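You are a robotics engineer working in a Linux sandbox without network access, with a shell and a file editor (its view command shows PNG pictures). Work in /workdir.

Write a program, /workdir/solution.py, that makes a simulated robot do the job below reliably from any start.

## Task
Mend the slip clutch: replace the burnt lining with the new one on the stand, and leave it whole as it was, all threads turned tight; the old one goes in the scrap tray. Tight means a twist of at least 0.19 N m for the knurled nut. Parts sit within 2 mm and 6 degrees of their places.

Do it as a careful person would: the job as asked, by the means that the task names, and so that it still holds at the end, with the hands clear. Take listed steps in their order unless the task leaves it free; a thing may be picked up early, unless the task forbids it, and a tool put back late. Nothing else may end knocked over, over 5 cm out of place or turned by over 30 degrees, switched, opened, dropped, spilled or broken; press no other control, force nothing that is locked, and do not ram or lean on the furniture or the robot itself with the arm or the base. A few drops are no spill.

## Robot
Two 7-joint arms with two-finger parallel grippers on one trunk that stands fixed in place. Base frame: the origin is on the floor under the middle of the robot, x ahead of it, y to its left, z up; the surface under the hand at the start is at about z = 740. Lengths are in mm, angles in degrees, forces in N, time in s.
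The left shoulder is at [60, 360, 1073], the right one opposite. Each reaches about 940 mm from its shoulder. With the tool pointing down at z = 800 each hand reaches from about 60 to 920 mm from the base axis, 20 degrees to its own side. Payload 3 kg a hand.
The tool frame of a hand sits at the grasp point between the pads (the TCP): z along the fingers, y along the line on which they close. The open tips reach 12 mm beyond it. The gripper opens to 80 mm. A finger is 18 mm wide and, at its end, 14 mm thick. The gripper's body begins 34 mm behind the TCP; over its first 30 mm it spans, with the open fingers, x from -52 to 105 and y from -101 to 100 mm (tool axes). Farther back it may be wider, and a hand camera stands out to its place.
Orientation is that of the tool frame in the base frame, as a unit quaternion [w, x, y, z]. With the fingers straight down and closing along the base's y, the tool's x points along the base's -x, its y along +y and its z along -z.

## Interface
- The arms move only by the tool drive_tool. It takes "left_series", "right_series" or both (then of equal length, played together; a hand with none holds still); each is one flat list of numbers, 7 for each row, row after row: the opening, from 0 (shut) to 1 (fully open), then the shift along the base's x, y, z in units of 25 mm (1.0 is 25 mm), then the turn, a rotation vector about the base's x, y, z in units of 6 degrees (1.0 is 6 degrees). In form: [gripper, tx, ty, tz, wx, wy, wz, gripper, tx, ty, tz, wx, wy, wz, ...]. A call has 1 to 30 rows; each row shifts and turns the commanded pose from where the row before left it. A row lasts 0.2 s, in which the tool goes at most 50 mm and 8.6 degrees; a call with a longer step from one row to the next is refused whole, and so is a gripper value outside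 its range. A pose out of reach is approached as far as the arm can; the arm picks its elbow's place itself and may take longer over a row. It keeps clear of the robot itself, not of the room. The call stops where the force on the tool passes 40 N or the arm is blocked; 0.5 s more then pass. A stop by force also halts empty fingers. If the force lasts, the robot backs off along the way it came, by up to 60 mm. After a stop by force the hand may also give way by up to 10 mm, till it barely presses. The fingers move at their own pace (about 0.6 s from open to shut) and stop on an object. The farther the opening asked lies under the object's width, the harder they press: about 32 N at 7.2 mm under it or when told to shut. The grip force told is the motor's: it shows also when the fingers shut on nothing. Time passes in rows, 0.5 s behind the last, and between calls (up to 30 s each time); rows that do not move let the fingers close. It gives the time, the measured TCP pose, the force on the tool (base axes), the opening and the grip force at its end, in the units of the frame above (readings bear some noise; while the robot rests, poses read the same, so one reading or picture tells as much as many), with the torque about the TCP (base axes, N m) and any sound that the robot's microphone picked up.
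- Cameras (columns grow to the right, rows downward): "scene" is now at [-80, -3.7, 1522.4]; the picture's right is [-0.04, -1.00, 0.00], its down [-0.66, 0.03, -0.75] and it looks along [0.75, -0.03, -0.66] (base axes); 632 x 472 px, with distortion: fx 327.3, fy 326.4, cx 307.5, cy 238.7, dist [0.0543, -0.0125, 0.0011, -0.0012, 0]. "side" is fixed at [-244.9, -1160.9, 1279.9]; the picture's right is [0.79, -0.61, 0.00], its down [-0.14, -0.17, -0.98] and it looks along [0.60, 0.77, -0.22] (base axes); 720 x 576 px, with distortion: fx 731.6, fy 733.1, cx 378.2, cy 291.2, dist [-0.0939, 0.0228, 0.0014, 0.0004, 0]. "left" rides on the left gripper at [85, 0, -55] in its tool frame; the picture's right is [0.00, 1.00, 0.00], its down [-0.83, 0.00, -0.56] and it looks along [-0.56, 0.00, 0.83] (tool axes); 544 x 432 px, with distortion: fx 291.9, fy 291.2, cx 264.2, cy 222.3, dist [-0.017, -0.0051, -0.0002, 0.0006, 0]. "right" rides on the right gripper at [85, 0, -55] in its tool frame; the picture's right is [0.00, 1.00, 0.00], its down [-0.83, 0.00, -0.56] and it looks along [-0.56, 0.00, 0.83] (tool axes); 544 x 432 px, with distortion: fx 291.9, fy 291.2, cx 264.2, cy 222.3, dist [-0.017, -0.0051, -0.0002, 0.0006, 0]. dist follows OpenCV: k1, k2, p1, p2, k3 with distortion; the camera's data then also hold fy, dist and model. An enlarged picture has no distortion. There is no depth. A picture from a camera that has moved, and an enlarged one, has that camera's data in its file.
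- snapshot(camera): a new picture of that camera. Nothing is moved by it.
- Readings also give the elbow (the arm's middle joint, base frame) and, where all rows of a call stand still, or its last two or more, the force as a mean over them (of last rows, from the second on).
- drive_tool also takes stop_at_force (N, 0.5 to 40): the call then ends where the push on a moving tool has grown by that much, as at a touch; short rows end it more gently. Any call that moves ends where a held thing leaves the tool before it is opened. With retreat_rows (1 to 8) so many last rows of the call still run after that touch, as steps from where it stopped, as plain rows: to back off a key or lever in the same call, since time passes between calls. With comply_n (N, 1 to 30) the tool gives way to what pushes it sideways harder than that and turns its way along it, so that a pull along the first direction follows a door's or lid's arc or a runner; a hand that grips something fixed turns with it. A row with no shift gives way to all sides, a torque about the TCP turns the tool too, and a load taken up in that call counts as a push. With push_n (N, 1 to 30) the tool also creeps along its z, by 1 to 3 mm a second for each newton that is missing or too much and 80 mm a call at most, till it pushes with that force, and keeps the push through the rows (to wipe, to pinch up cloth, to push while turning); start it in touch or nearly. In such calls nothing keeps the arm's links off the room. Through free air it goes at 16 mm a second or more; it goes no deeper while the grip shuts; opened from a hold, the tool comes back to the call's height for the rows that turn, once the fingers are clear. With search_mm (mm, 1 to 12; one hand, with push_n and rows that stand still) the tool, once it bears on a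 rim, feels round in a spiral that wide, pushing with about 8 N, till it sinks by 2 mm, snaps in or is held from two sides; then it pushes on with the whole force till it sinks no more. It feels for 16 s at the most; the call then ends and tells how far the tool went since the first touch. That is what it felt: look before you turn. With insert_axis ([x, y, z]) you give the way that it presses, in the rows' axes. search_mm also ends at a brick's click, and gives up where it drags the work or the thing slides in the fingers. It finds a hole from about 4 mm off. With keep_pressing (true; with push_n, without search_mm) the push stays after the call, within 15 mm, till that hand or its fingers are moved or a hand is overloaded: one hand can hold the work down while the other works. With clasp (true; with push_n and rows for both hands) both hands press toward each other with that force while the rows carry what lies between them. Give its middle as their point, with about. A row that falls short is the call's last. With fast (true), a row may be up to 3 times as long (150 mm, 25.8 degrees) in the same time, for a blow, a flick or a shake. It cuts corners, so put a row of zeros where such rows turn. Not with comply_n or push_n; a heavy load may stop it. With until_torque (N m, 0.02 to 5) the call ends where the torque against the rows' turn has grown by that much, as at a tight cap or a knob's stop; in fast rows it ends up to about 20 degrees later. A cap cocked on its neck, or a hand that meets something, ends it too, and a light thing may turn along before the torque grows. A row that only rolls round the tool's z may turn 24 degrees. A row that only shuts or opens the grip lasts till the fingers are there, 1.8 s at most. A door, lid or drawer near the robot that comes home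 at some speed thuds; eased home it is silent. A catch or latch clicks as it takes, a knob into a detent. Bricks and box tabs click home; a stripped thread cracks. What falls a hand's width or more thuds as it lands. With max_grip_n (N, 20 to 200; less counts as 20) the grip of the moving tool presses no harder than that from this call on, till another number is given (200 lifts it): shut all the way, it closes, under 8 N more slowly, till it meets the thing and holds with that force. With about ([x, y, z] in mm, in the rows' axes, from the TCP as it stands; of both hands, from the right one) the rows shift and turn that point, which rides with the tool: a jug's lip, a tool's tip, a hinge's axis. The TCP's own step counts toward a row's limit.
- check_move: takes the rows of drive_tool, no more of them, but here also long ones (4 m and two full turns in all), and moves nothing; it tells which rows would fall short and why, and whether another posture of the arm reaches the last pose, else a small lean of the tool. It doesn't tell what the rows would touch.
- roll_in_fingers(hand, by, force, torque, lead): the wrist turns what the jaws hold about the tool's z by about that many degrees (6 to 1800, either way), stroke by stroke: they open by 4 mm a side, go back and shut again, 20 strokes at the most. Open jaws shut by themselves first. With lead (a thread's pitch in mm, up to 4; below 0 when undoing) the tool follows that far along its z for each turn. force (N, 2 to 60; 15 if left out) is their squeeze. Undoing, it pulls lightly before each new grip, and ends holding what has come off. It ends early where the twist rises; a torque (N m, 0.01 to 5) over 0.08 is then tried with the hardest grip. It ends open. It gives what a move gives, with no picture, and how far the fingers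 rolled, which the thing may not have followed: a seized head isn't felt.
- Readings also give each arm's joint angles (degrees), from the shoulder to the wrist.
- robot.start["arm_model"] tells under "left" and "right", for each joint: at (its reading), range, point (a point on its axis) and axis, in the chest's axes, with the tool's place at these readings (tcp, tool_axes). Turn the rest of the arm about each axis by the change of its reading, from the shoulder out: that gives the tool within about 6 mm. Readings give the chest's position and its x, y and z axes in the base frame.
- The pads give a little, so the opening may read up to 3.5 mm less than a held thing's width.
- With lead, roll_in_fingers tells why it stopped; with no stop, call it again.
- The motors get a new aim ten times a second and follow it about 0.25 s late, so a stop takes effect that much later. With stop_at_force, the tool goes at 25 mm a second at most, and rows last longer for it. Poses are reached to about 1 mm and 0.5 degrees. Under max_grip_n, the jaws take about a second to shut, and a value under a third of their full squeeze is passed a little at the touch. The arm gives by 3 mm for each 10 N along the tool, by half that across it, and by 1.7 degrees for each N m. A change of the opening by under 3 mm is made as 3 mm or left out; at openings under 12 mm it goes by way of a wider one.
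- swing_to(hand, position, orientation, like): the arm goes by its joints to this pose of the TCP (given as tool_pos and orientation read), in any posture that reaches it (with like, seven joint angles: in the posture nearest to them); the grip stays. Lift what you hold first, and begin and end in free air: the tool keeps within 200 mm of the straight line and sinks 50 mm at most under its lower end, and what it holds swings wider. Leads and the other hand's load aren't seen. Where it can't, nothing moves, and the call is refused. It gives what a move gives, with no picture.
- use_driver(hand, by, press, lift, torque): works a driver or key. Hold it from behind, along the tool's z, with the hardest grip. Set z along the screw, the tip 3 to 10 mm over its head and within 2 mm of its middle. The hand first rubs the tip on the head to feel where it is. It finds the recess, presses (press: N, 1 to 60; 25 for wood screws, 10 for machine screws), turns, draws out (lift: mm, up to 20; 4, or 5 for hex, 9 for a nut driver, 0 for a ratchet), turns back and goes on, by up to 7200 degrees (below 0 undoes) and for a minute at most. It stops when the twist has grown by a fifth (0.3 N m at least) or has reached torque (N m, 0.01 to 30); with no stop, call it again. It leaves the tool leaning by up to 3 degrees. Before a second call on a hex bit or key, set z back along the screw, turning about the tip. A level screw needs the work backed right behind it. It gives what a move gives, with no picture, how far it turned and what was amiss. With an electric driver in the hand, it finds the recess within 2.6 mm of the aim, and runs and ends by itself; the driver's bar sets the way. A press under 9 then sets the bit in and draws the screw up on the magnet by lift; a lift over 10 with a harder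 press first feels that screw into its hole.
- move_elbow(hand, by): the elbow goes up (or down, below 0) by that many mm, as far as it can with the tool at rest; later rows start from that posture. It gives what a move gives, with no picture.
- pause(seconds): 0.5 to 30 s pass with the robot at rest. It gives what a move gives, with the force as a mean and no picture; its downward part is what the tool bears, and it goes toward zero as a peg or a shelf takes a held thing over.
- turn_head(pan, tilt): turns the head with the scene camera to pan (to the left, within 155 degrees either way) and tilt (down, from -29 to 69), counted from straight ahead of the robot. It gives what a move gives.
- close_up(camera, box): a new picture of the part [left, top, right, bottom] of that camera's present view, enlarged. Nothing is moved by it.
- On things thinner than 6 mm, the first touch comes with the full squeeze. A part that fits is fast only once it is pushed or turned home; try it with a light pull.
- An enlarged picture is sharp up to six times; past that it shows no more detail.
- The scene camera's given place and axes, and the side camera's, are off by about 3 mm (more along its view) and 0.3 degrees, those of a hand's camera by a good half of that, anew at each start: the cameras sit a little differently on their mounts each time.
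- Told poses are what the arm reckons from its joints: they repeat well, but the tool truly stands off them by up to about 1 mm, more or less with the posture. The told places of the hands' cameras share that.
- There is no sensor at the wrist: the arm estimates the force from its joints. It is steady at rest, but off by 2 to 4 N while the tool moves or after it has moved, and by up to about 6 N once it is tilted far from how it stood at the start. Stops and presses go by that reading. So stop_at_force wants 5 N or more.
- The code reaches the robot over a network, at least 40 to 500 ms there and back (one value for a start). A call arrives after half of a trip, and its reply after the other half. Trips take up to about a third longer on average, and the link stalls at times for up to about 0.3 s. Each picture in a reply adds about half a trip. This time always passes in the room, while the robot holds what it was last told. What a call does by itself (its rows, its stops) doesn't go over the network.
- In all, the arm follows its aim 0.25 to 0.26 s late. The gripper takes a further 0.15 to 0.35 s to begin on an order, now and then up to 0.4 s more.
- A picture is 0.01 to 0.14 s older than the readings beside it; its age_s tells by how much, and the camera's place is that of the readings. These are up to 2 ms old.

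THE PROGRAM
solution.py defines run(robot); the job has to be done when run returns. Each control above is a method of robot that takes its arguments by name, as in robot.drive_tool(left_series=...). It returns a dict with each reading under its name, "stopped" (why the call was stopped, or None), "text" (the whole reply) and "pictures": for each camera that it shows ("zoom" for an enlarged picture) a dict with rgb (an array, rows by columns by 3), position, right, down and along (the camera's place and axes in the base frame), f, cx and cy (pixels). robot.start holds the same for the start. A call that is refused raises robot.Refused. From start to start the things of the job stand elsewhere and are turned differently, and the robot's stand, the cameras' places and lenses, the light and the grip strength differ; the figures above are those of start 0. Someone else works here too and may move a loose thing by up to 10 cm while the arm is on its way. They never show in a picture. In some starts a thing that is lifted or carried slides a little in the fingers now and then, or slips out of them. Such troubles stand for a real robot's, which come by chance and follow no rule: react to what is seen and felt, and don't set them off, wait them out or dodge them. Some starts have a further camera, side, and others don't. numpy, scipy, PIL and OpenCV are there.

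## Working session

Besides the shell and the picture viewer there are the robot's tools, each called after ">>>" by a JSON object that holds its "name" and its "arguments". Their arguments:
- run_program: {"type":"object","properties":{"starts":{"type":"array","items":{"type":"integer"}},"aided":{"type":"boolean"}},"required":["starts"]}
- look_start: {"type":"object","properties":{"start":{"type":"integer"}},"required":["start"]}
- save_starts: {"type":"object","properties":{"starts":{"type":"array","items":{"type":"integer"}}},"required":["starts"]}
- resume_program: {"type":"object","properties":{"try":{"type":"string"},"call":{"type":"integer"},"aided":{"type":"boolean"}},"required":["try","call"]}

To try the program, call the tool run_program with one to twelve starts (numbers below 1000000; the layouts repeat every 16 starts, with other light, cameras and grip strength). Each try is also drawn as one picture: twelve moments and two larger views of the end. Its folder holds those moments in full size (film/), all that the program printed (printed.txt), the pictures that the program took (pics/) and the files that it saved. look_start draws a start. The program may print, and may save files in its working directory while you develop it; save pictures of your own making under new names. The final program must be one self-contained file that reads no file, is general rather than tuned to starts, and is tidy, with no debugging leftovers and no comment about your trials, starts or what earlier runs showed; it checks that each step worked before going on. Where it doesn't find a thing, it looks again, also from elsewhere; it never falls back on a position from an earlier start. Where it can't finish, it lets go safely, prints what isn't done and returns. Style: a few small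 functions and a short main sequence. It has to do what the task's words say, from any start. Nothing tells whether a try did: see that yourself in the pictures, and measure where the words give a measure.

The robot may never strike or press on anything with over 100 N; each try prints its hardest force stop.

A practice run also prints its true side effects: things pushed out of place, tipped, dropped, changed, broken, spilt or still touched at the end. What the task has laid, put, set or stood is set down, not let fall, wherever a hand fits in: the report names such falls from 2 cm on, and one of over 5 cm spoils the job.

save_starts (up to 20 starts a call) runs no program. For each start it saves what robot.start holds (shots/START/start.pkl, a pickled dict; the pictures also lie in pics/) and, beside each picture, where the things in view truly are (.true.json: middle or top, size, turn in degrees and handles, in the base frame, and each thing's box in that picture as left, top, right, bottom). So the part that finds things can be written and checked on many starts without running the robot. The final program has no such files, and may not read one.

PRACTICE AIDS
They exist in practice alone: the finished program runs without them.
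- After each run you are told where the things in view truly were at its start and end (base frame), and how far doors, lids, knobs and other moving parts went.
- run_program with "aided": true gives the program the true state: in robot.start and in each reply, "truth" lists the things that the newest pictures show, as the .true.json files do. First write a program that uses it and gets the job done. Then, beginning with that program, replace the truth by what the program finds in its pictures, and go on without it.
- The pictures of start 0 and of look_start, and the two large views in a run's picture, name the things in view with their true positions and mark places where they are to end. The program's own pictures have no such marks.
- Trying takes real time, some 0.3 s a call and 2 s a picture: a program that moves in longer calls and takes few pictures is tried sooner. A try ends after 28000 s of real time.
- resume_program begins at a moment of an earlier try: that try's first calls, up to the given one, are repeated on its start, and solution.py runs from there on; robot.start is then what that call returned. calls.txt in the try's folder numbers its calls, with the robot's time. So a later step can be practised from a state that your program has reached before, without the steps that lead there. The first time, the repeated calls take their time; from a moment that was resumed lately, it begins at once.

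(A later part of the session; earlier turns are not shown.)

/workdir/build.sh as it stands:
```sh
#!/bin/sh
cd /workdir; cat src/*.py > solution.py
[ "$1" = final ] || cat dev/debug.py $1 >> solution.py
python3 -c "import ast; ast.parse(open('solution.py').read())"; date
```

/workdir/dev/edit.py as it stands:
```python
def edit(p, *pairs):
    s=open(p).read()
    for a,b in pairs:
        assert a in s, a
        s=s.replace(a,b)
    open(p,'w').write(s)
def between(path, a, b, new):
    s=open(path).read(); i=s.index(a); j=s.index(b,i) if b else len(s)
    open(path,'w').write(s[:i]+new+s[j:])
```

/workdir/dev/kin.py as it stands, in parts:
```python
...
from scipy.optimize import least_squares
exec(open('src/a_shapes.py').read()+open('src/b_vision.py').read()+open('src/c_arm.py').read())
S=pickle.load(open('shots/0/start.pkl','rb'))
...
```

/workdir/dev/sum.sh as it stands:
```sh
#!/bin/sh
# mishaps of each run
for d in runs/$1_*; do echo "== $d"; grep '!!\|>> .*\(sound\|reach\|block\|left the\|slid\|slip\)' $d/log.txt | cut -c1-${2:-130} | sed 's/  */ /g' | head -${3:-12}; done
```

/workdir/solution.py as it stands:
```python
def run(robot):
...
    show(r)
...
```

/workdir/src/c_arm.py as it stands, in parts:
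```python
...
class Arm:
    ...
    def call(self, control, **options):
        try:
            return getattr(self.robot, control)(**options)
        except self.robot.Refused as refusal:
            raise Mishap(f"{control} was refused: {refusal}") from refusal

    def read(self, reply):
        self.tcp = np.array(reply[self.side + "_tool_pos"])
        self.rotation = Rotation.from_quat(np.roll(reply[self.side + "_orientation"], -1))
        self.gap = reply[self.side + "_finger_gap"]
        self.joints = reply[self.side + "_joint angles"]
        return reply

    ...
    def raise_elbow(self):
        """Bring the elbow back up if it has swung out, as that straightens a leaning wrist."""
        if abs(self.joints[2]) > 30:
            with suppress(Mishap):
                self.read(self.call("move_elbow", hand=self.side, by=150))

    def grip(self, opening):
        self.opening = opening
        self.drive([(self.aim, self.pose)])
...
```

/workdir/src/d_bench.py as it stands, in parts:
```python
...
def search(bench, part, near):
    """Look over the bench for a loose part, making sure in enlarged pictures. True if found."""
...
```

```bash
cd /workdir && ./build.sh final; cat > dev/joints.py <<'E'
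import re,glob,sys,numpy as np
for f in sorted(glob.glob(f'runs/{sys.argv[1]}_*/log.txt')):
    J=[];P=[]
    for l in open(f):
        mm=re.search(r'\. l \[([^\]]*)\] \((-?\d+),(\d+)\).*\] \[([-\d ]+)\]',l)
        if mm: J.append(list(map(int,mm[4].split()))); P.append((l.split()[0],np.round(np.array(mm[1].split(),float)).astype(int).tolist(),mm[2],mm[3]))
    J=np.array(J); k=J[:,5].argmin()
    print(f[5:18], 'min j6',J[k].tolist(),P[k],'min j5,j7',J[:,4].min(),J[:,6].min(),'oor',open(f).read().count('out of reach'),[l.split()[0] for l in open(f.replace('log','calls')) if 'elbow' in l])
E
python3 dev/joints.py 026; dev/sum.sh 026 110 8; n=$(grep elbow runs/026_start43/calls.txt | head -1 | cut -d' ' -f1); awk -v n=$n '$1>=n-1 && $1<=n+3' runs/026_start43/log.txt | sed 's/  */ /g' | cut -c1-160
```

```text
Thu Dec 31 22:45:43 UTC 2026
026_start32/l min j6 [46, 36, -46, 117, -65, 4, -73] ('314', [723, 304, 881], '30', '45') min j5,j7 -112 -192 oor 2 ['315', '341']
026_start33/l min j6 [48, 37, -48, 117, -63, 5, -73] ('244', [721, 305, 881], '31', '45') min j5,j7 -113 -192 oor 2 ['245', '273']
026_start38/l min j6 [46, 60, -51, 104, -85, -5, -36] ('171', [722, 329, 755], '32', '45') min j5,j7 -104 -190 oor 2 ['270', '402']
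026_start42/l min j6 [40, 32, -35, 114, -75, 11, -67] ('244', [723, 256, 882], '26', '45') min j5,j7 -110 -190 oor 1 ['245']
026_start43/l min j6 [46, 63, -63, 115, -66, -16, -50] ('379', [696, 452, 792], '42', '45') min j5,j7 -115 -195 oor 3 ['237', '264', '395']
== runs/026_start32
100 353 >> ['stopped in row 5 (left hand): the held thing left the tool; the commanded pose is now the mea
100 353 !! Mishap('the spring did not get over [804. 342.]')
118 376 !! Mishap('the spring is not where it was')
142 419 >> ['stopped in row 6 (left hand): the held thing left the tool; the commanded pose is now the mea
142 419 !! Mishap('the spring did not get over [805. 340.]')
315 756 >> ['left hand out of reach, approached as far as the arm can: row 1']
326 776 >> ['stopped in row 8 (left hand): the held thing left the tool; the commanded pose is now the meas
326 776 !! Mishap('the sprocket did not get over [790. 151.]')
== runs/026_start33
245 680 >> ['left hand out of reach, approached as far as the arm can: row 1']
273 737 >> ['left hand out of reach, approached as far as the arm can: row 1']
== runs/026_start38
121 418 >> ['stopped in row 10 (left hand): the held thing left the tool; the commanded pose is now the me
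121 418 !! Mishap('the pressure plate did not get over [723. 407.]')
270 723 >> ['left hand out of reach, approached as far as the arm can: row 1']
387 952 >> ['stopped in row 9 (left hand): the held thing left the tool; the commanded pose is now the meas
387 952 !! Mishap('the keyed washer did not get over [790. 100.]')
402 979 >> ['left hand out of reach, approached as far as the arm can: row 1']
== runs/026_start42
245 653 >> ['left hand out of reach, approached as far as the arm can: row 1']
== runs/026_start43
237 609 >> ['left hand out of reach, approached as far as the arm can: row 1']
264 660 >> ['left hand out of reach, approached as far as the arm can: row 1']
395 902 >> ['left hand out of reach, approached as far as the arm can: row 1']
236 608 . l [652.1 203.1 882. ] (40,45) gap 58.2 f [-1.0, 0.1, 0.3] [ 56 27 -38 123 -62 27 -62] 
237 609 . l [651.8 202.6 881.8] (40,45) gap 58.2 f [-2.3, 0.0, 2.1] [ 48 24 -29 122 -66 31 -59] 
237 609 >> ['left hand out of reach, approached as far as the arm can: row 1']
238 614 . l [651.6 202.7 788. ] (40,45) gap 58.2 f [-0.2, 0.9, 2.4] [ 47 38 -29 118 -72 25 -47] 
239 614 pic close_up left
239 614 refine 47 <[651.26 201.99 747.22] yaw -0.0 s 0.96 lean [0. 0.]> rough 0.96
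239 614 colour new lining [160.6 104.2 60.9] 0.96
239 614 inspect -> True
240 614 . l [651.5 202.7 788. ] (40,45) gap 58.2 f [-0.1, 0.9, 2.2] [ 47 38 -29 118 -72 25 -47] 
```

```bash
cd /workdir; for f in $(grep -l "passed its limit" runs/01[89]_*/log.txt runs/02[3-6]_*/log.txt); do echo $f; grep -B4 "passed its limit" $f | grep -v " T " | sed 's/  */ /g; s/\] \[[-0-9 ]*\]/]/' | cut -c1-100; done; cat > solution.py <<'E'
def run(robot):
    r = robot.start
    def show(r): print([round(a) for a in r["left_joint angles"]], r["left_elbow"], r["left_tool_pos"], r["clock"], "reach" in r.get("text", ""))
    show(r)
    for by in (10, 10, 20, 150, 150, 150, 5, 5, 150):
        show(robot.move_elbow(hand="left", by=by))
E
```

```text
runs/018_start0/log.txt
163 610 . l [803.4 401. 772.6] (38,45) gap 38.8 f [-0.8, 0.0, -0.5] 
164 614 . l [804.1 400.7 755.4] (38,45) gap 38.8 f [0.1, -1.2, 0.6] STOP
164 614 >> ['stopped in row 15 (left hand): the force on the tool passed its limit at 40 N (the read
runs/023_start34/log.txt
 83 322 . l [803.9 353. 755.3] (35,45) gap 38.4 f [-0.6, -0.5, -1.8] STOP
 84 323 . l [804.1 353.4 755.3] (35,45) gap 38.4 f [0.4, -1.4, -2.9] STOP
 84 323 >> ['stopped in row 1 (left hand): the force on the tool passed its limit at 40 N (the readi
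runs/026_start33/log.txt
 83 322 . l [805.2 401.2 754.3] (38,45) gap 38.6 f [2.8, 0.6, -0.1] STOP
 84 323 . l [805. 401.3 754. ] (38,45) gap 38.6 f [2.4, 1.3, -0.4] STOP
 84 323 >> ['stopped in row 1 (left hand): the force on the tool passed its limit at 40 N (the readi
runs/026_start43/log.txt
 82 300 . l [805.3 451.1 772.8] (42,45) gap 38.4 f [-0.9, 0.7, 0.6] 
 83 304 . l [804.9 451.1 755.3] (42,45) gap 38.4 f [-0.6, 0.3, 0.8] STOP
 83 304 >> ['stopped in row 14 (left hand): the force on the tool passed its limit at 40 N (the read
```

>>> {"name": "resume_program", "arguments": {"try": "026_start33", "call": 244}}

```text
start 33: the program ran to its end; ended at 688 s after 9 calls; force stops 1, the hardest at 40 N; side effects: none; picture: runs/027_start33/film.png
truly, at the start (base frame, mm): lining middle [849.0, -31.0, 769.0], turned -57.0 degrees; clutch sprocket middle [790.0, 150.0, 800.0], turned -90.0 degrees; lining middle [790.0, 150.0, 807.0], turned -90.0 degrees; pressure plate middle [790.0, 150.0, 814.0], turned -90.0 degrees; clutch spring middle [790.0, 150.0, 830.0], turned -90.0 degrees; keyed washer middle [790.0, 150.0, 845.0], turned -90.0 degrees; knurled nut middle [790.0, 150.0, 857.0], turned -90.0 degrees; burnt lining middle [790.0, 150.0, 793.0], turned -90.0 degrees; scrap tray top [680.0, -110.0, 744.0], turned -90.0 degrees; scrap tray middle [680.0, -110.0, 760.0], turned -90.0 degrees; ribbed board middle [760.0, 380.0, 747.0], turned -90.0 degrees; stand middle [849.0, -31.0, 757.0], turned -57.0 degrees
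truly, at the end (base frame, mm): lining middle [790.0, 150.0, 793.0], turned -35.0 degrees; clutch sprocket middle [722.0, 304.0, 759.0], turned -85.0 degrees; lining middle [722.0, 381.0, 758.0], turned -79.0 degrees; pressure plate middle [722.0, 457.0, 759.0], turned -73.0 degrees; clutch spring middle [805.0, 339.0, 767.0], turned -82.0 degrees; keyed washer middle [805.0, 402.0, 758.0], turned -78.0 degrees; knurled nut middle [806.0, 466.0, 763.0], turned 142.0 degrees; burnt lining middle [681.0, -109.0, 747.0], turned -132.0 degrees; scrap tray top [680.0, -110.0, 744.0], turned -90.0 degrees; ribbed board middle [760.0, 380.0, 747.0], turned -90.0 degrees; stand middle [849.0, -31.0, 757.0], turned -57.0 degrees; scrap tray middle [680.0, -110.0, 760.0], turned -90.0 degrees; slip clutch leaflet middle [1062.0, 73.0, 873.0], turned -102.0 degrees
[48, 37, -48, 117, -63, 5, -73] [260.9, 227.2, 1293.0] [719.6, 304.0, 895.6] 678.0 False
[44, 35, -44, 116, -68, 7, -70] [264.0, 240.8, 1298.9] [720.6, 303.3, 895.9] 679.2 False
[39, 32, -38, 115, -74, 10, -67] [265.8, 258.0, 1305.0] [720.7, 302.9, 896.0] 680.4 False
[31, 30, -29, 115, -79, 14, -64] [269.2, 280.1, 1311.1] [720.4, 302.7, 896.1] 681.6 False
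[15, 27, -10, 114, -87, 21, -63] [273.1, 318.9, 1317.1] [720.4, 303.2, 896.1] 683.0 True
[15, 27, -10, 114, -87, 21, -63] [273.1, 318.9, 1317.1] [720.4, 303.0, 896.0] 684.1 True
[15, 27, -10, 114, -87, 21, -63] [273.1, 318.9, 1317.1] [720.4, 303.0, 896.0] 685.1 True
[15, 27, -10, 114, -87, 21, -63] [273.1, 318.9, 1317.1] [720.4, 303.0, 896.0] 686.2 False
[15, 27, -10, 114, -87, 21, -63] [273.1, 318.9, 1317.1] [720.4, 303.0, 896.0] 687.3 False
[15, 27, -10, 114, -87, 21, -63] [273.1, 318.9, 1317.1] [720.4, 303.0, 896.0] 688.3 True
```

```bash
cd /workdir && cp dev/final_024.py solution.py
```

```text
(no output)
```

```bash
cd /workdir && python3 - <<'E'
import sys; sys.path.insert(0,'dev')
from edit import edit
edit('src/c_arm.py',
("""        if abs(self.joints[2]) > 30:
            with suppress(Mishap):
                self.read(self.call("move_elbow", hand=self.side, by=150))
""","""        with suppress(Mishap):
            for _ in range(4):
                if abs(self.joints[2]) > 18:
                    self.read(self.call("move_elbow", hand=self.side, by=20))
"""))
E
./build.sh
```

```text
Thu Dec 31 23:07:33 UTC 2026
```

>>> {"name": "run_program", "arguments": {"starts": [32,33,38,43,44,45,46,47], "aided": true}}

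```text
start 32: the program ran to its end; ended at 1186 s after 463 calls; force stops 0; side effects: none; picture: runs/028_start32/film.png
truly, at the start (base frame, mm): lining middle [803.0, 31.0, 769.0], turned -83.0 degrees; clutch sprocket middle [790.0, 150.0, 800.0], turned -90.0 degrees; lining middle [790.0, 150.0, 807.0], turned -90.0 degrees; pressure plate middle [790.0, 150.0, 814.0], turned -90.0 degrees; clutch spring middle [790.0, 150.0, 830.0], turned -90.0 degrees; keyed washer middle [790.0, 150.0, 845.0], turned -90.0 degrees; knurled nut middle [790.0, 150.0, 857.0], turned -90.0 degrees; burnt lining middle [790.0, 150.0, 793.0], turned -90.0 degrees; scrap tray top [680.0, -110.0, 744.0], turned -90.0 degrees; ribbed board middle [760.0, 380.0, 747.0], turned -90.0 degrees; scrap tray middle [680.0, -110.0, 760.0], turned -90.0 degrees
truly, at the end (base frame, mm): lining middle [790.0, 150.0, 793.0], turned -79.0 degrees; clutch sprocket middle [790.0, 150.0, 800.0], turned -91.0 degrees; lining middle [790.0, 150.0, 807.0], turned -90.0 degrees; pressure plate middle [790.0, 150.0, 814.0], turned -90.0 degrees; clutch spring middle [790.0, 150.0, 830.0], turned -118.0 degrees; keyed washer middle [790.0, 150.0, 845.0], turned -90.0 degrees; knurled nut middle [790.0, 150.0, 857.0], turned 100.0 degrees; burnt lining middle [680.0, -111.0, 747.0], turned -132.0 degrees; scrap tray top [680.0, -110.0, 744.0], turned -90.0 degrees; ribbed board middle [761.0, 380.0, 747.0], turned -90.0 degrees; scrap tray middle [680.0, -110.0, 760.0], turned -90.0 degrees

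start 33: the program ran to its end; ended at 1314 s after 457 calls; force stops 0; side effects: none; picture: runs/028_start33/film.png
truly, at the start (base frame, mm): lining middle [849.0, -31.0, 769.0], turned -57.0 degrees; clutch sprocket middle [790.0, 150.0, 800.0], turned -90.0 degrees; lining middle [790.0, 150.0, 807.0], turned -90.0 degrees; pressure plate middle [790.0, 150.0, 814.0], turned -90.0 degrees; clutch spring middle [790.0, 150.0, 830.0], turned -90.0 degrees; keyed washer middle [790.0, 150.0, 845.0], turned -90.0 degrees; knurled nut middle [790.0, 150.0, 857.0], turned -90.0 degrees; burnt lining middle [790.0, 150.0, 793.0], turned -90.0 degrees; scrap tray top [680.0, -110.0, 744.0], turned -90.0 degrees; scrap tray middle [680.0, -110.0, 760.0], turned -90.0 degrees; ribbed board middle [760.0, 380.0, 747.0], turned -90.0 degrees; stand middle [849.0, -31.0, 757.0], turned -57.0 degrees
truly, at the end (base frame, mm): lining middle [790.0, 150.0, 793.0], turned -34.0 degrees; clutch sprocket middle [790.0, 150.0, 800.0], turned -90.0 degrees; lining middle [790.0, 150.0, 807.0], turned -90.0 degrees; pressure plate middle [790.0, 150.0, 814.0], turned -90.0 degrees; clutch spring middle [790.0, 149.0, 830.0], turned -90.0 degrees; keyed washer middle [790.0, 150.0, 845.0], turned -90.0 degrees; knurled nut middle [790.0, 150.0, 857.0], turned 103.0 degrees; burnt lining middle [680.0, -108.0, 747.0], turned -131.0 degrees; scrap tray top [680.0, -110.0, 744.0], turned -90.0 degrees; ribbed board middle [760.0, 380.0, 747.0], turned -90.0 degrees; scrap tray middle [680.0, -110.0, 760.0], turned -90.0 degrees

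start 38: the program ran to its end; ended at 1229 s after 452 calls; force stops 0; side effects: none; picture: runs/028_start38/film.png
truly, at the start (base frame, mm): lining middle [813.0, -24.0, 769.0], turned -101.0 degrees; clutch sprocket middle [790.0, 100.0, 800.0], turned -90.0 degrees; lining middle [790.0, 100.0, 807.0], turned -90.0 degrees; pressure plate middle [790.0, 100.0, 814.0], turned -90.0 degrees; clutch spring middle [790.0, 100.0, 830.0], turned -90.0 degrees; keyed washer middle [790.0, 100.0, 845.0], turned -90.0 degrees; knurled nut middle [790.0, 100.0, 857.0], turned -90.0 degrees; burnt lining middle [790.0, 100.0, 793.0], turned -90.0 degrees; scrap tray top [680.0, -160.0, 744.0], turned -90.0 degrees; scrap tray middle [680.0, -160.0, 760.0], turned -90.0 degrees
truly, at the end (base frame, mm): lining middle [790.0, 100.0, 793.0], turned -104.0 degrees; clutch sprocket middle [790.0, 100.0, 800.0], turned -90.0 degrees; lining middle [790.0, 100.0, 807.0], turned -90.0 degrees; pressure plate middle [790.0, 100.0, 814.0], turned -90.0 degrees; clutch spring middle [790.0, 100.0, 830.0], turned -86.0 degrees; keyed washer middle [790.0, 101.0, 845.0], turned -90.0 degrees; knurled nut middle [790.0, 100.0, 857.0], turned 94.0 degrees; burnt lining middle [681.0, -160.0, 747.0], turned -133.0 degrees; scrap tray top [680.0, -160.0, 744.0], turned -90.0 degrees; ribbed board middle [760.0, 330.0, 747.0], turned -90.0 degrees; scrap tray middle [680.0, -160.0, 760.0], turned -90.0 degrees

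start 43: the program ran to its end; ended at 1208 s after 469 calls; force stops 0; side effects: none; picture: runs/028_start43/film.png
truly, at the start (base frame, mm): lining middle [810.0, -21.0, 769.0], turned -86.0 degrees; clutch sprocket middle [790.0, 200.0, 800.0], turned -90.0 degrees; lining middle [790.0, 200.0, 807.0], turned -90.0 degrees; pressure plate middle [790.0, 200.0, 814.0], turned -90.0 degrees; clutch spring middle [790.0, 200.0, 830.0], turned -90.0 degrees; keyed washer middle [790.0, 200.0, 845.0], turned -90.0 degrees; knurled nut middle [790.0, 200.0, 857.0], turned -90.0 degrees; burnt lining middle [790.0, 200.0, 793.0], turned -90.0 degrees; scrap tray top [680.0, -60.0, 744.0], turned -90.0 degrees; scrap tray middle [680.0, -60.0, 760.0], turned -90.0 degrees; stand middle [810.0, -21.0, 757.0], turned -86.0 degrees
truly, at the end (base frame, mm): lining middle [790.0, 200.0, 793.0], turned -64.0 degrees; clutch sprocket middle [790.0, 200.0, 800.0], turned -90.0 degrees; lining middle [790.0, 200.0, 807.0], turned -90.0 degrees; pressure plate middle [790.0, 200.0, 814.0], turned -90.0 degrees; clutch spring middle [790.0, 200.0, 830.0], turned -95.0 degrees; keyed washer middle [790.0, 200.0, 845.0], turned -90.0 degrees; knurled nut middle [790.0, 200.0, 857.0], turned 116.0 degrees; burnt lining middle [678.0, -62.0, 747.0], turned -130.0 degrees; scrap tray top [680.0, -60.0, 744.0], turned -90.0 degrees; ribbed board middle [760.0, 430.0, 747.0], turned -90.0 degrees; scrap tray middle [680.0, -60.0, 760.0], turned -90.0 degrees

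start 44: the program ran to its end; ended at 1367 s after 507 calls; force stops 0; side effects: none; picture: runs/028_start44/film.png
truly, at the start (base frame, mm): lining middle [809.0, -135.0, 769.0], turned -107.0 degrees; clutch sprocket middle [790.0, 100.0, 800.0], turned -90.0 degrees; lining middle [790.0, 100.0, 807.0], turned -90.0 degrees; pressure plate middle [790.0, 100.0, 814.0], turned -90.0 degrees; clutch spring middle [790.0, 100.0, 830.0], turned -90.0 degrees; keyed washer middle [790.0, 100.0, 845.0], turned -90.0 degrees; knurled nut middle [790.0, 100.0, 857.0], turned -90.0 degrees; burnt lining middle [790.0, 100.0, 793.0], turned -90.0 degrees; scrap tray top [680.0, -160.0, 744.0], turned -90.0 degrees; scrap tray middle [680.0, -160.0, 760.0], turned -90.0 degrees; stand middle [809.0, -135.0, 757.0], turned -107.0 degrees; ribbed board middle [760.0, 330.0, 747.0], turned -90.0 degrees
truly, at the end (base frame, mm): lining middle [790.0, 100.0, 793.0], turned -68.0 degrees; clutch sprocket middle [790.0, 100.0, 800.0], turned -90.0 degrees; lining middle [790.0, 100.0, 807.0], turned -88.0 degrees; pressure plate middle [790.0, 100.0, 814.0], turned -89.0 degrees; clutch spring middle [790.0, 100.0, 830.0], turned -88.0 degrees; keyed washer middle [790.0, 100.0, 845.0], turned -90.0 degrees; knurled nut middle [790.0, 100.0, 857.0], turned -143.0 degrees; burnt lining middle [681.0, -158.0, 747.0], turned -133.0 degrees; scrap tray top [680.0, -160.0, 744.0], turned -90.0 degrees; ribbed board middle [759.0, 331.0, 747.0], turned -90.0 degrees; scrap tray middle [680.0, -160.0, 760.0], turned -90.0 degrees; stand middle [809.0, -135.0, 757.0], turned -107.0 degrees

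start 45: the program ran to its end; ended at 1298 s after 497 calls; force stops 0; side effects: none; picture: runs/028_start45/film.png
truly, at the start (base frame, mm): lining middle [714.0, -21.0, 769.0], turned -89.0 degrees; clutch sprocket middle [790.0, 100.0, 800.0], turned -90.0 degrees; lining middle [790.0, 100.0, 807.0], turned -90.0 degrees; pressure plate middle [790.0, 100.0, 814.0], turned -90.0 degrees; clutch spring middle [790.0, 100.0, 830.0], turned -90.0 degrees; keyed washer middle [790.0, 100.0, 845.0], turned -90.0 degrees; knurled nut middle [790.0, 100.0, 857.0], turned -90.0 degrees; burnt lining middle [790.0, 100.0, 793.0], turned -90.0 degrees; scrap tray top [680.0, -160.0, 744.0], turned -90.0 degrees; scrap tray middle [680.0, -160.0, 760.0], turned -90.0 degrees; ribbed board middle [760.0, 330.0, 747.0], turned -90.0 degrees; stand middle [714.0, -21.0, 757.0], turned -89.0 degrees
truly, at the end (base frame, mm): lining middle [790.0, 100.0, 793.0], turned -62.0 degrees; clutch sprocket middle [790.0, 101.0, 800.0], turned -90.0 degrees; lining middle [790.0, 100.0, 807.0], turned -85.0 degrees; pressure plate middle [790.0, 100.0, 814.0], turned -90.0 degrees; clutch spring middle [790.0, 101.0, 830.0], turned -89.0 degrees; keyed washer middle [790.0, 100.0, 845.0], turned -89.0 degrees; knurled nut middle [790.0, 100.0, 857.0], turned 95.0 degrees; burnt lining middle [681.0, -161.0, 747.0], turned -130.0 degrees; scrap tray top [680.0, -160.0, 744.0], turned -90.0 degrees; ribbed board middle [761.0, 329.0, 747.0], turned -90.0 degrees; scrap tray middle [680.0, -160.0, 760.0], turned -90.0 degrees

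start 46: the program ran to its end; ended at 1256 s after 452 calls; force stops 0; side effects: none; picture: runs/028_start46/film.png
truly, at the start (base frame, mm): lining middle [832.0, -137.0, 769.0], turned -105.0 degrees; clutch sprocket middle [790.0, 100.0, 800.0], turned -90.0 degrees; lining middle [790.0, 100.0, 807.0], turned -90.0 degrees; pressure plate middle [790.0, 100.0, 814.0], turned -90.0 degrees; clutch spring middle [790.0, 100.0, 830.0], turned -90.0 degrees; keyed washer middle [790.0, 100.0, 845.0], turned -90.0 degrees; knurled nut middle [790.0, 100.0, 857.0], turned -90.0 degrees; burnt lining middle [790.0, 100.0, 793.0], turned -90.0 degrees; scrap tray top [680.0, -160.0, 744.0], turned -90.0 degrees; scrap tray middle [680.0, -160.0, 760.0], turned -90.0 degrees; stand middle [832.0, -137.0, 757.0], turned -105.0 degrees
truly, at the end (base frame, mm): lining middle [790.0, 100.0, 793.0], turned -88.0 degrees; clutch sprocket middle [790.0, 100.0, 800.0], turned -90.0 degrees; lining middle [790.0, 100.0, 807.0], turned -90.0 degrees; pressure plate middle [790.0, 100.0, 814.0], turned -89.0 degrees; clutch spring middle [790.0, 99.0, 830.0], turned -90.0 degrees; keyed washer middle [790.0, 100.0, 845.0], turned -90.0 degrees; knurled nut middle [790.0, 100.0, 857.0], turned 94.0 degrees; burnt lining middle [680.0, -160.0, 747.0], turned -133.0 degrees; scrap tray top [680.0, -160.0, 744.0], turned -90.0 degrees; ribbed board middle [760.0, 330.0, 747.0], turned -90.0 degrees; scrap tray middle [680.0, -160.0, 760.0], turned -90.0 degrees; stand middle [832.0, -137.0, 757.0], turned -105.0 degrees

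start 47: the program ran to its end; ended at 1294 s after 452 calls; force stops 0; side effects: none; picture: runs/028_start47/film.png
truly, at the start (base frame, mm): lining middle [838.0, -132.0, 769.0], turned -92.0 degrees; clutch sprocket middle [790.0, 50.0, 800.0], turned -90.0 degrees; lining middle [790.0, 50.0, 807.0], turned -90.0 degrees; pressure plate middle [790.0, 50.0, 814.0], turned -90.0 degrees; clutch spring middle [790.0, 50.0, 830.0], turned -90.0 degrees; keyed washer middle [790.0, 50.0, 845.0], turned -90.0 degrees; knurled nut middle [790.0, 50.0, 857.0], turned -90.0 degrees; burnt lining middle [790.0, 50.0, 793.0], turned -90.0 degrees; scrap tray top [680.0, -210.0, 744.0], turned -90.0 degrees; scrap tray middle [680.0, -210.0, 760.0], turned -90.0 degrees; ribbed board middle [760.0, 280.0, 747.0], turned -90.0 degrees
truly, at the end (base frame, mm): lining middle [790.0, 50.0, 793.0], turned -76.0 degrees; clutch sprocket middle [790.0, 50.0, 800.0], turned -90.0 degrees; lining middle [790.0, 50.0, 807.0], turned -95.0 degrees; pressure plate middle [790.0, 50.0, 814.0], turned -90.0 degrees; clutch spring middle [790.0, 50.0, 830.0], turned -90.0 degrees; keyed washer middle [790.0, 51.0, 845.0], turned -90.0 degrees; knurled nut middle [790.0, 50.0, 857.0], turned -107.0 degrees; burnt lining middle [678.0, -206.0, 747.0], turned -131.0 degrees; scrap tray top [680.0, -210.0, 744.0], turned -90.0 degrees; ribbed board middle [760.0, 280.0, 747.0], turned -90.0 degrees; scrap tray middle [680.0, -210.0, 760.0], turned -90.0 degrees; stand middle [838.0, -132.0, 757.0], turned -92.0 degrees
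```

```bash
cd /workdir && ./build.sh final; python3 dev/joints.py 028; for d in runs/028_*; do echo $d; grep '!!' $d/log.txt | sed 's/  */ /g' | cut -c1-90 | head -8; done
```

```text
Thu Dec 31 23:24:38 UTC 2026
028_start32/l min j6 [23, 40, -29, 112, -102, 12, -37] ('79', [696, 402, 791], '39', '45') min j5,j7 -112 -191 oor 0 ['243', '246', '247', '248', '249', '277', '278', '279', '280', '307', '308', '309', '310']
028_start33/l min j6 [57, 53, -32, 95, -60, 8, -74] ('226', [694, -30, 791], '4', '45') min j5,j7 -112 -191 oor 0 ['243', '244', '245', '246', '249', '250', '251', '252', '280']
028_start38/l min j6 [39, 32, -34, 114, -76, 11, -67] ('244', [722, 255, 882], '26', '45') min j5,j7 -110 -190 oor 0 ['245', '246', '247', '248', '276', '277', '278', '279', '306', '307', '308', '309']
028_start43/l min j6 [28, 41, -14, 119, -28, 6, -114] ('230', [652, 200, 742], '20', '20') min j5,j7 -115 -195 oor 0 ['237', '238', '239', '240', '265', '266', '267', '268', '271', '272', '273', '274', '302', '303', '304', '305', '332']
028_start44/l min j6 [28, 42, -21, 107, -95, 14, -47] ('289', [722, 256, 789], '26', '45') min j5,j7 -110 -190 oor 0 ['285', '286', '287', '288', '314', '315', '316', '317', '344']
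028_start45/l min j6 [38, 40, -35, 113, -97, 9, -39] ('396', [696, 293, 800], '30', '45') min j5,j7 -112 -190 oor 0 ['237', '238', '239', '240', '265', '266', '267', '268', '271', '272', '273', '274', '302', '303', '304', '305', '332', '333', '334', '335', '413']
028_start46/l min j6 [25, 38, -25, 113, -102, 14, -38] ('79', [694, 353, 792], '34', '45') min j5,j7 -109 -190 oor 0 []
028_start47/l min j6 [26, 38, -22, 113, -102, 16, -40] ('79', [694, 304, 792], '31', '45') min j5,j7 -105 -190 oor 0 []
runs/028_start32
338 793 !! Mishap('the spring is not where it was')
runs/028_start33
308 810 !! Mishap('the pressure plate is not where it was')
runs/028_start38
runs/028_start43
runs/028_start44
246 703 !! Mishap('the new lining is not where it was')
299 800 !! Mishap('the sprocket did not get over [790. 101.]')
runs/028_start45
346 828 !! Mishap('the pressure plate did not get over [791. 101.]')
runs/028_start46
runs/028_start47
```

```bash
cd /workdir && cp solution.py dev/final_029.py && md5sum solution.py && grep -c "_log\|truth" solution.py; awk 'length>100' solution.py | wc -l
```

```text
75a1772f958429625a93a2280bdf0cf3  solution.py
0
0
```

>>> {"name": "run_program", "arguments": {"starts": [2004,2005,2006,2007,2008,2009,2010,2011,2012,2013,2014,2015]}}

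```text
start 2004: the program ran to its end; ended at 1396 s after 501 calls; force stops 0; side effects: none; picture: runs/029_start2004/film.png
truly, at the start (base frame, mm): lining middle [825.0, -102.0, 769.0], turned -121.0 degrees; clutch sprocket middle [790.0, 150.0, 800.0], turned -90.0 degrees; lining middle [790.0, 150.0, 807.0], turned -90.0 degrees; pressure plate middle [790.0, 150.0, 814.0], turned -90.0 degrees; clutch spring middle [790.0, 150.0, 830.0], turned -90.0 degrees; keyed washer middle [790.0, 150.0, 845.0], turned -90.0 degrees; knurled nut middle [790.0, 150.0, 857.0], turned -90.0 degrees; burnt lining middle [790.0, 150.0, 793.0], turned -90.0 degrees; scrap tray top [680.0, -110.0, 744.0], turned -90.0 degrees; scrap tray middle [680.0, -110.0, 760.0], turned -90.0 degrees
truly, at the end (base frame, mm): lining middle [790.0, 150.0, 793.0], turned -109.0 degrees; clutch sprocket middle [790.0, 150.0, 800.0], turned -90.0 degrees; lining middle [790.0, 150.0, 807.0], turned -89.0 degrees; pressure plate middle [790.0, 150.0, 814.0], turned -90.0 degrees; clutch spring middle [790.0, 150.0, 830.0], turned -89.0 degrees; keyed washer middle [790.0, 151.0, 845.0], turned -90.0 degrees; knurled nut middle [790.0, 150.0, 857.0], turned 105.0 degrees; burnt lining middle [680.0, -109.0, 747.0], turned -131.0 degrees; scrap tray top [680.0, -110.0, 744.0], turned -90.0 degrees; ribbed board middle [760.0, 380.0, 747.0], turned -90.0 degrees; scrap tray middle [680.0, -110.0, 760.0], turned -90.0 degrees

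start 2005: the program ran to its end; ended at 1240 s after 452 calls; force stops 1, the hardest at 40 N; side effects: none; picture: runs/029_start2005/film.png
truly, at the start (base frame, mm): lining middle [907.0, -169.0, 769.0], turned -67.0 degrees; clutch sprocket middle [790.0, 50.0, 800.0], turned -90.0 degrees; lining middle [790.0, 50.0, 807.0], turned -90.0 degrees; pressure plate middle [790.0, 50.0, 814.0], turned -90.0 degrees; clutch spring middle [790.0, 50.0, 830.0], turned -90.0 degrees; keyed washer middle [790.0, 50.0, 845.0], turned -90.0 degrees; knurled nut middle [790.0, 50.0, 857.0], turned -90.0 degrees; burnt lining middle [790.0, 50.0, 793.0], turned -90.0 degrees; scrap tray top [680.0, -210.0, 744.0], turned -90.0 degrees; scrap tray middle [680.0, -210.0, 760.0], turned -90.0 degrees; ribbed board middle [760.0, 280.0, 747.0], turned -90.0 degrees
truly, at the end (base frame, mm): lining middle [790.0, 50.0, 793.0], turned -49.0 degrees; clutch sprocket middle [790.0, 50.0, 800.0], turned -90.0 degrees; lining middle [790.0, 50.0, 807.0], turned -98.0 degrees; pressure plate middle [790.0, 50.0, 814.0], turned -90.0 degrees; clutch spring middle [790.0, 50.0, 830.0], turned -90.0 degrees; keyed washer middle [790.0, 51.0, 845.0], turned -89.0 degrees; knurled nut middle [790.0, 50.0, 857.0], turned -111.0 degrees; burnt lining middle [683.0, -207.0, 747.0], turned -132.0 degrees; scrap tray top [680.0, -210.0, 744.0], turned -90.0 degrees; ribbed board middle [760.0, 280.0, 747.0], turned -90.0 degrees; scrap tray middle [680.0, -210.0, 760.0], turned -90.0 degrees

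start 2006: the program ran to its end; ended at 1309 s after 467 calls; force stops 0; side effects: none; picture: runs/029_start2006/film.png
truly, at the start (base frame, mm): lining middle [813.0, -24.0, 769.0], turned -101.0 degrees; clutch sprocket middle [790.0, 100.0, 800.0], turned -90.0 degrees; lining middle [790.0, 100.0, 807.0], turned -90.0 degrees; pressure plate middle [790.0, 100.0, 814.0], turned -90.0 degrees; clutch spring middle [790.0, 100.0, 830.0], turned -90.0 degrees; keyed washer middle [790.0, 100.0, 845.0], turned -90.0 degrees; knurled nut middle [790.0, 100.0, 857.0], turned -90.0 degrees; burnt lining middle [790.0, 100.0, 793.0], turned -90.0 degrees; scrap tray top [680.0, -160.0, 744.0], turned -90.0 degrees; ribbed board middle [760.0, 330.0, 747.0], turned -90.0 degrees; scrap tray middle [680.0, -160.0, 760.0], turned -90.0 degrees
truly, at the end (base frame, mm): lining middle [790.0, 100.0, 793.0], turned -103.0 degrees; clutch sprocket middle [790.0, 100.0, 800.0], turned -90.0 degrees; lining middle [790.0, 100.0, 807.0], turned -89.0 degrees; pressure plate middle [790.0, 101.0, 814.0], turned -89.0 degrees; clutch spring middle [790.0, 101.0, 830.0], turned -85.0 degrees; keyed washer middle [790.0, 100.0, 845.0], turned -90.0 degrees; knurled nut middle [790.0, 100.0, 857.0], turned -88.0 degrees; burnt lining middle [679.0, -160.0, 747.0], turned -134.0 degrees; scrap tray top [680.0, -160.0, 744.0], turned -90.0 degrees; ribbed board middle [760.0, 330.0, 747.0], turned -90.0 degrees; scrap tray middle [680.0, -160.0, 760.0], turned -90.0 degrees

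start 2007: the program ran to its end; ended at 1262 s after 452 calls; force stops 1, the hardest at 40 N; side effects: none; picture: runs/029_start2007/film.png
truly, at the start (base frame, mm): lining middle [809.0, -127.0, 769.0], turned -76.0 degrees; clutch sprocket middle [790.0, 50.0, 800.0], turned -90.0 degrees; lining middle [790.0, 50.0, 807.0], turned -90.0 degrees; pressure plate middle [790.0, 50.0, 814.0], turned -90.0 degrees; clutch spring middle [790.0, 50.0, 830.0], turned -90.0 degrees; keyed washer middle [790.0, 50.0, 845.0], turned -90.0 degrees; knurled nut middle [790.0, 50.0, 857.0], turned -90.0 degrees; burnt lining middle [790.0, 50.0, 793.0], turned -90.0 degrees; scrap tray top [680.0, -210.0, 744.0], turned -90.0 degrees; scrap tray middle [680.0, -210.0, 760.0], turned -90.0 degrees
truly, at the end (base frame, mm): lining middle [790.0, 50.0, 793.0], turned -60.0 degrees; clutch sprocket middle [791.0, 50.0, 800.0], turned -90.0 degrees; lining middle [790.0, 50.0, 807.0], turned -95.0 degrees; pressure plate middle [790.0, 50.0, 814.0], turned -90.0 degrees; clutch spring middle [790.0, 49.0, 830.0], turned -88.0 degrees; keyed washer middle [790.0, 50.0, 845.0], turned -90.0 degrees; knurled nut middle [790.0, 50.0, 857.0], turned -107.0 degrees; burnt lining middle [682.0, -211.0, 747.0], turned -131.0 degrees; scrap tray top [680.0, -210.0, 744.0], turned -90.0 degrees; ribbed board middle [760.0, 280.0, 747.0], turned -90.0 degrees; scrap tray middle [680.0, -210.0, 760.0], turned -90.0 degrees; stand middle [809.0, -127.0, 757.0], turned -76.0 degrees

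start 2008: the program ran to its end; ended at 1443 s after 567 calls; force stops 0; side effects: none; picture: runs/029_start2008/film.png
truly, at the start (base frame, mm): lining middle [821.0, -55.0, 769.0], turned -98.0 degrees; clutch sprocket middle [790.0, 150.0, 800.0], turned -90.0 degrees; lining middle [790.0, 150.0, 807.0], turned -90.0 degrees; pressure plate middle [790.0, 150.0, 814.0], turned -90.0 degrees; clutch spring middle [790.0, 150.0, 830.0], turned -90.0 degrees; keyed washer middle [790.0, 150.0, 845.0], turned -90.0 degrees; knurled nut middle [790.0, 150.0, 857.0], turned -90.0 degrees; burnt lining middle [790.0, 150.0, 793.0], turned -90.0 degrees; scrap tray top [680.0, -110.0, 744.0], turned -90.0 degrees; scrap tray middle [680.0, -110.0, 760.0], turned -90.0 degrees; ribbed board middle [760.0, 380.0, 747.0], turned -90.0 degrees; stand middle [821.0, -55.0, 757.0], turned -98.0 degrees
truly, at the end (base frame, mm): lining middle [790.0, 150.0, 793.0], turned -135.0 degrees; clutch sprocket middle [790.0, 150.0, 800.0], turned -91.0 degrees; lining middle [790.0, 150.0, 807.0], turned -80.0 degrees; pressure plate middle [790.0, 151.0, 814.0], turned -89.0 degrees; clutch spring middle [790.0, 150.0, 830.0], turned -100.0 degrees; keyed washer middle [790.0, 151.0, 845.0], turned -90.0 degrees; knurled nut middle [790.0, 150.0, 857.0], turned -75.0 degrees; burnt lining middle [680.0, -107.0, 747.0], turned -134.0 degrees; scrap tray top [680.0, -110.0, 744.0], turned -90.0 degrees; ribbed board middle [761.0, 380.0, 747.0], turned -90.0 degrees; scrap tray middle [680.0, -110.0, 760.0], turned -90.0 degrees

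start 2009: the program ran to its end; ended at 1418 s after 487 calls; force stops 0; side effects: none; picture: runs/029_start2009/film.png
truly, at the start (base frame, mm): lining middle [814.0, -74.0, 769.0], turned -103.0 degrees; clutch sprocket middle [790.0, 150.0, 800.0], turned -90.0 degrees; lining middle [790.0, 150.0, 807.0], turned -90.0 degrees; pressure plate middle [790.0, 150.0, 814.0], turned -90.0 degrees; clutch spring middle [790.0, 150.0, 830.0], turned -90.0 degrees; keyed washer middle [790.0, 150.0, 845.0], turned -90.0 degrees; knurled nut middle [790.0, 150.0, 857.0], turned -90.0 degrees; burnt lining middle [790.0, 150.0, 793.0], turned -90.0 degrees; scrap tray top [680.0, -110.0, 744.0], turned -90.0 degrees; scrap tray middle [680.0, -110.0, 760.0], turned -90.0 degrees; stand middle [814.0, -74.0, 757.0], turned -103.0 degrees; ribbed board middle [760.0, 380.0, 747.0], turned -90.0 degrees
truly, at the end (base frame, mm): lining middle [790.0, 150.0, 793.0], turned -84.0 degrees; clutch sprocket middle [790.0, 150.0, 800.0], turned -90.0 degrees; lining middle [790.0, 150.0, 807.0], turned -89.0 degrees; pressure plate middle [790.0, 150.0, 814.0], turned -90.0 degrees; clutch spring middle [790.0, 150.0, 830.0], turned -99.0 degrees; keyed washer middle [790.0, 150.0, 845.0], turned -90.0 degrees; knurled nut middle [790.0, 150.0, 857.0], turned 109.0 degrees; burnt lining middle [682.0, -109.0, 747.0], turned -132.0 degrees; scrap tray top [680.0, -110.0, 744.0], turned -90.0 degrees; ribbed board middle [760.0, 380.0, 747.0], turned -90.0 degrees; scrap tray middle [680.0, -110.0, 760.0], turned -90.0 degrees; slip clutch leaflet middle [973.0, 228.0, 873.0], turned -90.0 degrees

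start 2010: the program ran to its end; ended at 1294 s after 473 calls; force stops 0; side effects: none; picture: runs/029_start2010/film.png
truly, at the start (base frame, mm): lining middle [791.0, -23.0, 769.0], turned -91.0 degrees; clutch sprocket middle [790.0, 100.0, 800.0], turned -90.0 degrees; lining middle [790.0, 100.0, 807.0], turned -90.0 degrees; pressure plate middle [790.0, 100.0, 814.0], turned -90.0 degrees; clutch spring middle [790.0, 100.0, 830.0], turned -90.0 degrees; keyed washer middle [790.0, 100.0, 845.0], turned -90.0 degrees; knurled nut middle [790.0, 100.0, 857.0], turned -90.0 degrees; burnt lining middle [790.0, 100.0, 793.0], turned -90.0 degrees; scrap tray top [680.0, -160.0, 744.0], turned -90.0 degrees; ribbed board middle [760.0, 330.0, 747.0], turned -90.0 degrees; scrap tray middle [680.0, -160.0, 760.0], turned -90.0 degrees
truly, at the end (base frame, mm): lining middle [790.0, 100.0, 793.0], turned -82.0 degrees; clutch sprocket middle [791.0, 100.0, 800.0], turned -90.0 degrees; lining middle [790.0, 100.0, 807.0], turned -90.0 degrees; pressure plate middle [790.0, 100.0, 814.0], turned -90.0 degrees; clutch spring middle [790.0, 101.0, 830.0], turned -99.0 degrees; keyed washer middle [790.0, 100.0, 845.0], turned -90.0 degrees; knurled nut middle [790.0, 100.0, 857.0], turned 95.0 degrees; burnt lining middle [682.0, -161.0, 747.0], turned -133.0 degrees; scrap tray top [680.0, -160.0, 744.0], turned -90.0 degrees; ribbed board middle [760.0, 330.0, 747.0], turned -90.0 degrees; scrap tray middle [680.0, -160.0, 760.0], turned -90.0 degrees

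start 2011: the program ran to its end; ended at 1332 s after 492 calls; force stops 0; side effects: none; picture: runs/029_start2011/film.png
truly, at the start (base frame, mm): lining middle [810.0, -21.0, 769.0], turned -86.0 degrees; clutch sprocket middle [790.0, 200.0, 800.0], turned -90.0 degrees; lining middle [790.0, 200.0, 807.0], turned -90.0 degrees; pressure plate middle [790.0, 200.0, 814.0], turned -90.0 degrees; clutch spring middle [790.0, 200.0, 830.0], turned -90.0 degrees; keyed washer middle [790.0, 200.0, 845.0], turned -90.0 degrees; knurled nut middle [790.0, 200.0, 857.0], turned -90.0 degrees; burnt lining middle [790.0, 200.0, 793.0], turned -90.0 degrees; scrap tray top [680.0, -60.0, 744.0], turned -90.0 degrees; scrap tray middle [680.0, -60.0, 760.0], turned -90.0 degrees
truly, at the end (base frame, mm): lining middle [790.0, 200.0, 793.0], turned -64.0 degrees; clutch sprocket middle [790.0, 200.0, 800.0], turned -90.0 degrees; lining middle [790.0, 200.0, 807.0], turned -90.0 degrees; pressure plate middle [790.0, 200.0, 814.0], turned -90.0 degrees; clutch spring middle [790.0, 200.0, 830.0], turned -90.0 degrees; keyed washer middle [790.0, 200.0, 845.0], turned -90.0 degrees; knurled nut middle [790.0, 200.0, 857.0], turned 29.0 degrees; burnt lining middle [680.0, -61.0, 747.0], turned -129.0 degrees; scrap tray top [680.0, -60.0, 744.0], turned -90.0 degrees; ribbed board middle [760.0, 430.0, 747.0], turned -90.0 degrees; scrap tray middle [680.0, -60.0, 760.0], turned -90.0 degrees

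start 2012: the program ran to its end; ended at 1401 s after 452 calls; force stops 0; side effects: none; picture: runs/029_start2012/film.png
truly, at the start (base frame, mm): lining middle [809.0, -135.0, 769.0], turned -107.0 degrees; clutch sprocket middle [790.0, 100.0, 800.0], turned -90.0 degrees; lining middle [790.0, 100.0, 807.0], turned -90.0 degrees; pressure plate middle [790.0, 100.0, 814.0], turned -90.0 degrees; clutch spring middle [790.0, 100.0, 830.0], turned -90.0 degrees; keyed washer middle [790.0, 100.0, 845.0], turned -90.0 degrees; knurled nut middle [790.0, 100.0, 857.0], turned -90.0 degrees; burnt lining middle [790.0, 100.0, 793.0], turned -90.0 degrees; scrap tray top [680.0, -160.0, 744.0], turned -90.0 degrees; ribbed board middle [760.0, 330.0, 747.0], turned -90.0 degrees; scrap tray middle [680.0, -160.0, 760.0], turned -90.0 degrees
truly, at the end (base frame, mm): lining middle [790.0, 100.0, 793.0], turned -92.0 degrees; clutch sprocket middle [790.0, 100.0, 800.0], turned -90.0 degrees; lining middle [790.0, 100.0, 807.0], turned -91.0 degrees; pressure plate middle [790.0, 100.0, 814.0], turned -90.0 degrees; clutch spring middle [791.0, 101.0, 830.0], turned -90.0 degrees; keyed washer middle [790.0, 100.0, 845.0], turned -90.0 degrees; knurled nut middle [790.0, 100.0, 857.0], turned 95.0 degrees; burnt lining middle [679.0, -159.0, 747.0], turned -132.0 degrees; scrap tray top [680.0, -160.0, 744.0], turned -90.0 degrees; ribbed board middle [760.0, 330.0, 747.0], turned -90.0 degrees; scrap tray middle [680.0, -160.0, 760.0], turned -90.0 degrees; stand middle [809.0, -135.0, 757.0], turned -107.0 degrees

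start 2013: the program ran to its end; ended at 1206 s after 477 calls; force stops 0; side effects: none; picture: runs/029_start2013/film.png
truly, at the start (base frame, mm): lining middle [714.0, -21.0, 769.0], turned -89.0 degrees; clutch sprocket middle [790.0, 100.0, 800.0], turned -90.0 degrees; lining middle [790.0, 100.0, 807.0], turned -90.0 degrees; pressure plate middle [790.0, 100.0, 814.0], turned -90.0 degrees; clutch spring middle [790.0, 100.0, 830.0], turned -90.0 degrees; keyed washer middle [790.0, 100.0, 845.0], turned -90.0 degrees; knurled nut middle [790.0, 100.0, 857.0], turned -90.0 degrees; burnt lining middle [790.0, 100.0, 793.0], turned -90.0 degrees; scrap tray top [680.0, -160.0, 744.0], turned -90.0 degrees; ribbed board middle [760.0, 330.0, 747.0], turned -90.0 degrees; scrap tray middle [680.0, -160.0, 760.0], turned -90.0 degrees; stand middle [714.0, -21.0, 757.0], turned -89.0 degrees
truly, at the end (base frame, mm): lining middle [790.0, 100.0, 793.0], turned -63.0 degrees; clutch sprocket middle [790.0, 100.0, 800.0], turned -90.0 degrees; lining middle [790.0, 101.0, 807.0], turned -90.0 degrees; pressure plate middle [790.0, 100.0, 814.0], turned -90.0 degrees; clutch spring middle [790.0, 100.0, 830.0], turned -81.0 degrees; keyed washer middle [790.0, 100.0, 845.0], turned -90.0 degrees; knurled nut middle [790.0, 100.0, 857.0], turned 94.0 degrees; burnt lining middle [681.0, -161.0, 747.0], turned -135.0 degrees; scrap tray top [680.0, -160.0, 744.0], turned -90.0 degrees; ribbed board middle [760.0, 330.0, 747.0], turned -90.0 degrees; scrap tray middle [680.0, -160.0, 760.0], turned -90.0 degrees

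start 2014: the program ran to its end; ended at 1403 s after 451 calls; force stops 0; side effects: none; picture: runs/029_start2014/film.png
truly, at the start (base frame, mm): lining middle [832.0, -137.0, 769.0], turned -105.0 degrees; clutch sprocket middle [790.0, 100.0, 800.0], turned -90.0 degrees; lining middle [790.0, 100.0, 807.0], turned -90.0 degrees; pressure plate middle [790.0, 100.0, 814.0], turned -90.0 degrees; clutch spring middle [790.0, 100.0, 830.0], turned -90.0 degrees; keyed washer middle [790.0, 100.0, 845.0], turned -90.0 degrees; knurled nut middle [790.0, 100.0, 857.0], turned -90.0 degrees; burnt lining middle [790.0, 100.0, 793.0], turned -90.0 degrees; scrap tray top [680.0, -160.0, 744.0], turned -90.0 degrees; scrap tray middle [680.0, -160.0, 760.0], turned -90.0 degrees
truly, at the end (base frame, mm): lining middle [790.0, 100.0, 793.0], turned -88.0 degrees; clutch sprocket middle [790.0, 100.0, 800.0], turned -90.0 degrees; lining middle [790.0, 100.0, 807.0], turned -89.0 degrees; pressure plate middle [790.0, 100.0, 814.0], turned -90.0 degrees; clutch spring middle [790.0, 100.0, 830.0], turned -90.0 degrees; keyed washer middle [790.0, 100.0, 845.0], turned -89.0 degrees; knurled nut middle [790.0, 100.0, 857.0], turned 94.0 degrees; burnt lining middle [680.0, -160.0, 747.0], turned -133.0 degrees; scrap tray top [680.0, -160.0, 744.0], turned -90.0 degrees; ribbed board middle [760.0, 330.0, 747.0], turned -90.0 degrees; scrap tray middle [680.0, -160.0, 760.0], turned -90.0 degrees; stand middle [832.0, -137.0, 757.0], turned -105.0 degrees

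start 2015: the program ran to its end; ended at 1299 s after 503 calls; force stops 0; side effects: none; picture: runs/029_start2015/film.png
truly, at the start (base frame, mm): lining middle [838.0, -132.0, 769.0], turned -92.0 degrees; clutch sprocket middle [790.0, 50.0, 800.0], turned -90.0 degrees; lining middle [790.0, 50.0, 807.0], turned -90.0 degrees; pressure plate middle [790.0, 50.0, 814.0], turned -90.0 degrees; clutch spring middle [790.0, 50.0, 830.0], turned -90.0 degrees; keyed washer middle [790.0, 50.0, 845.0], turned -90.0 degrees; knurled nut middle [790.0, 50.0, 857.0], turned -90.0 degrees; burnt lining middle [790.0, 50.0, 793.0], turned -90.0 degrees; scrap tray top [680.0, -210.0, 744.0], turned -90.0 degrees; scrap tray middle [680.0, -210.0, 760.0], turned -90.0 degrees; ribbed board middle [760.0, 280.0, 747.0], turned -90.0 degrees
truly, at the end (base frame, mm): lining middle [790.0, 50.0, 793.0], turned -109.0 degrees; clutch sprocket middle [790.0, 50.0, 800.0], turned -90.0 degrees; lining middle [790.0, 50.0, 807.0], turned -94.0 degrees; pressure plate middle [790.0, 51.0, 814.0], turned -90.0 degrees; clutch spring middle [790.0, 50.0, 830.0], turned -89.0 degrees; keyed washer middle [790.0, 50.0, 845.0], turned -90.0 degrees; knurled nut middle [790.0, 50.0, 857.0], turned 73.0 degrees; burnt lining middle [680.0, -211.0, 747.0], turned -67.0 degrees; scrap tray top [680.0, -210.0, 744.0], turned -90.0 degrees; ribbed board middle [760.0, 280.0, 747.0], turned -90.0 degrees; scrap tray middle [680.0, -210.0, 760.0], turned -90.0 degrees; stand middle [838.0, -132.0, 757.0], turned -92.0 degrees
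```

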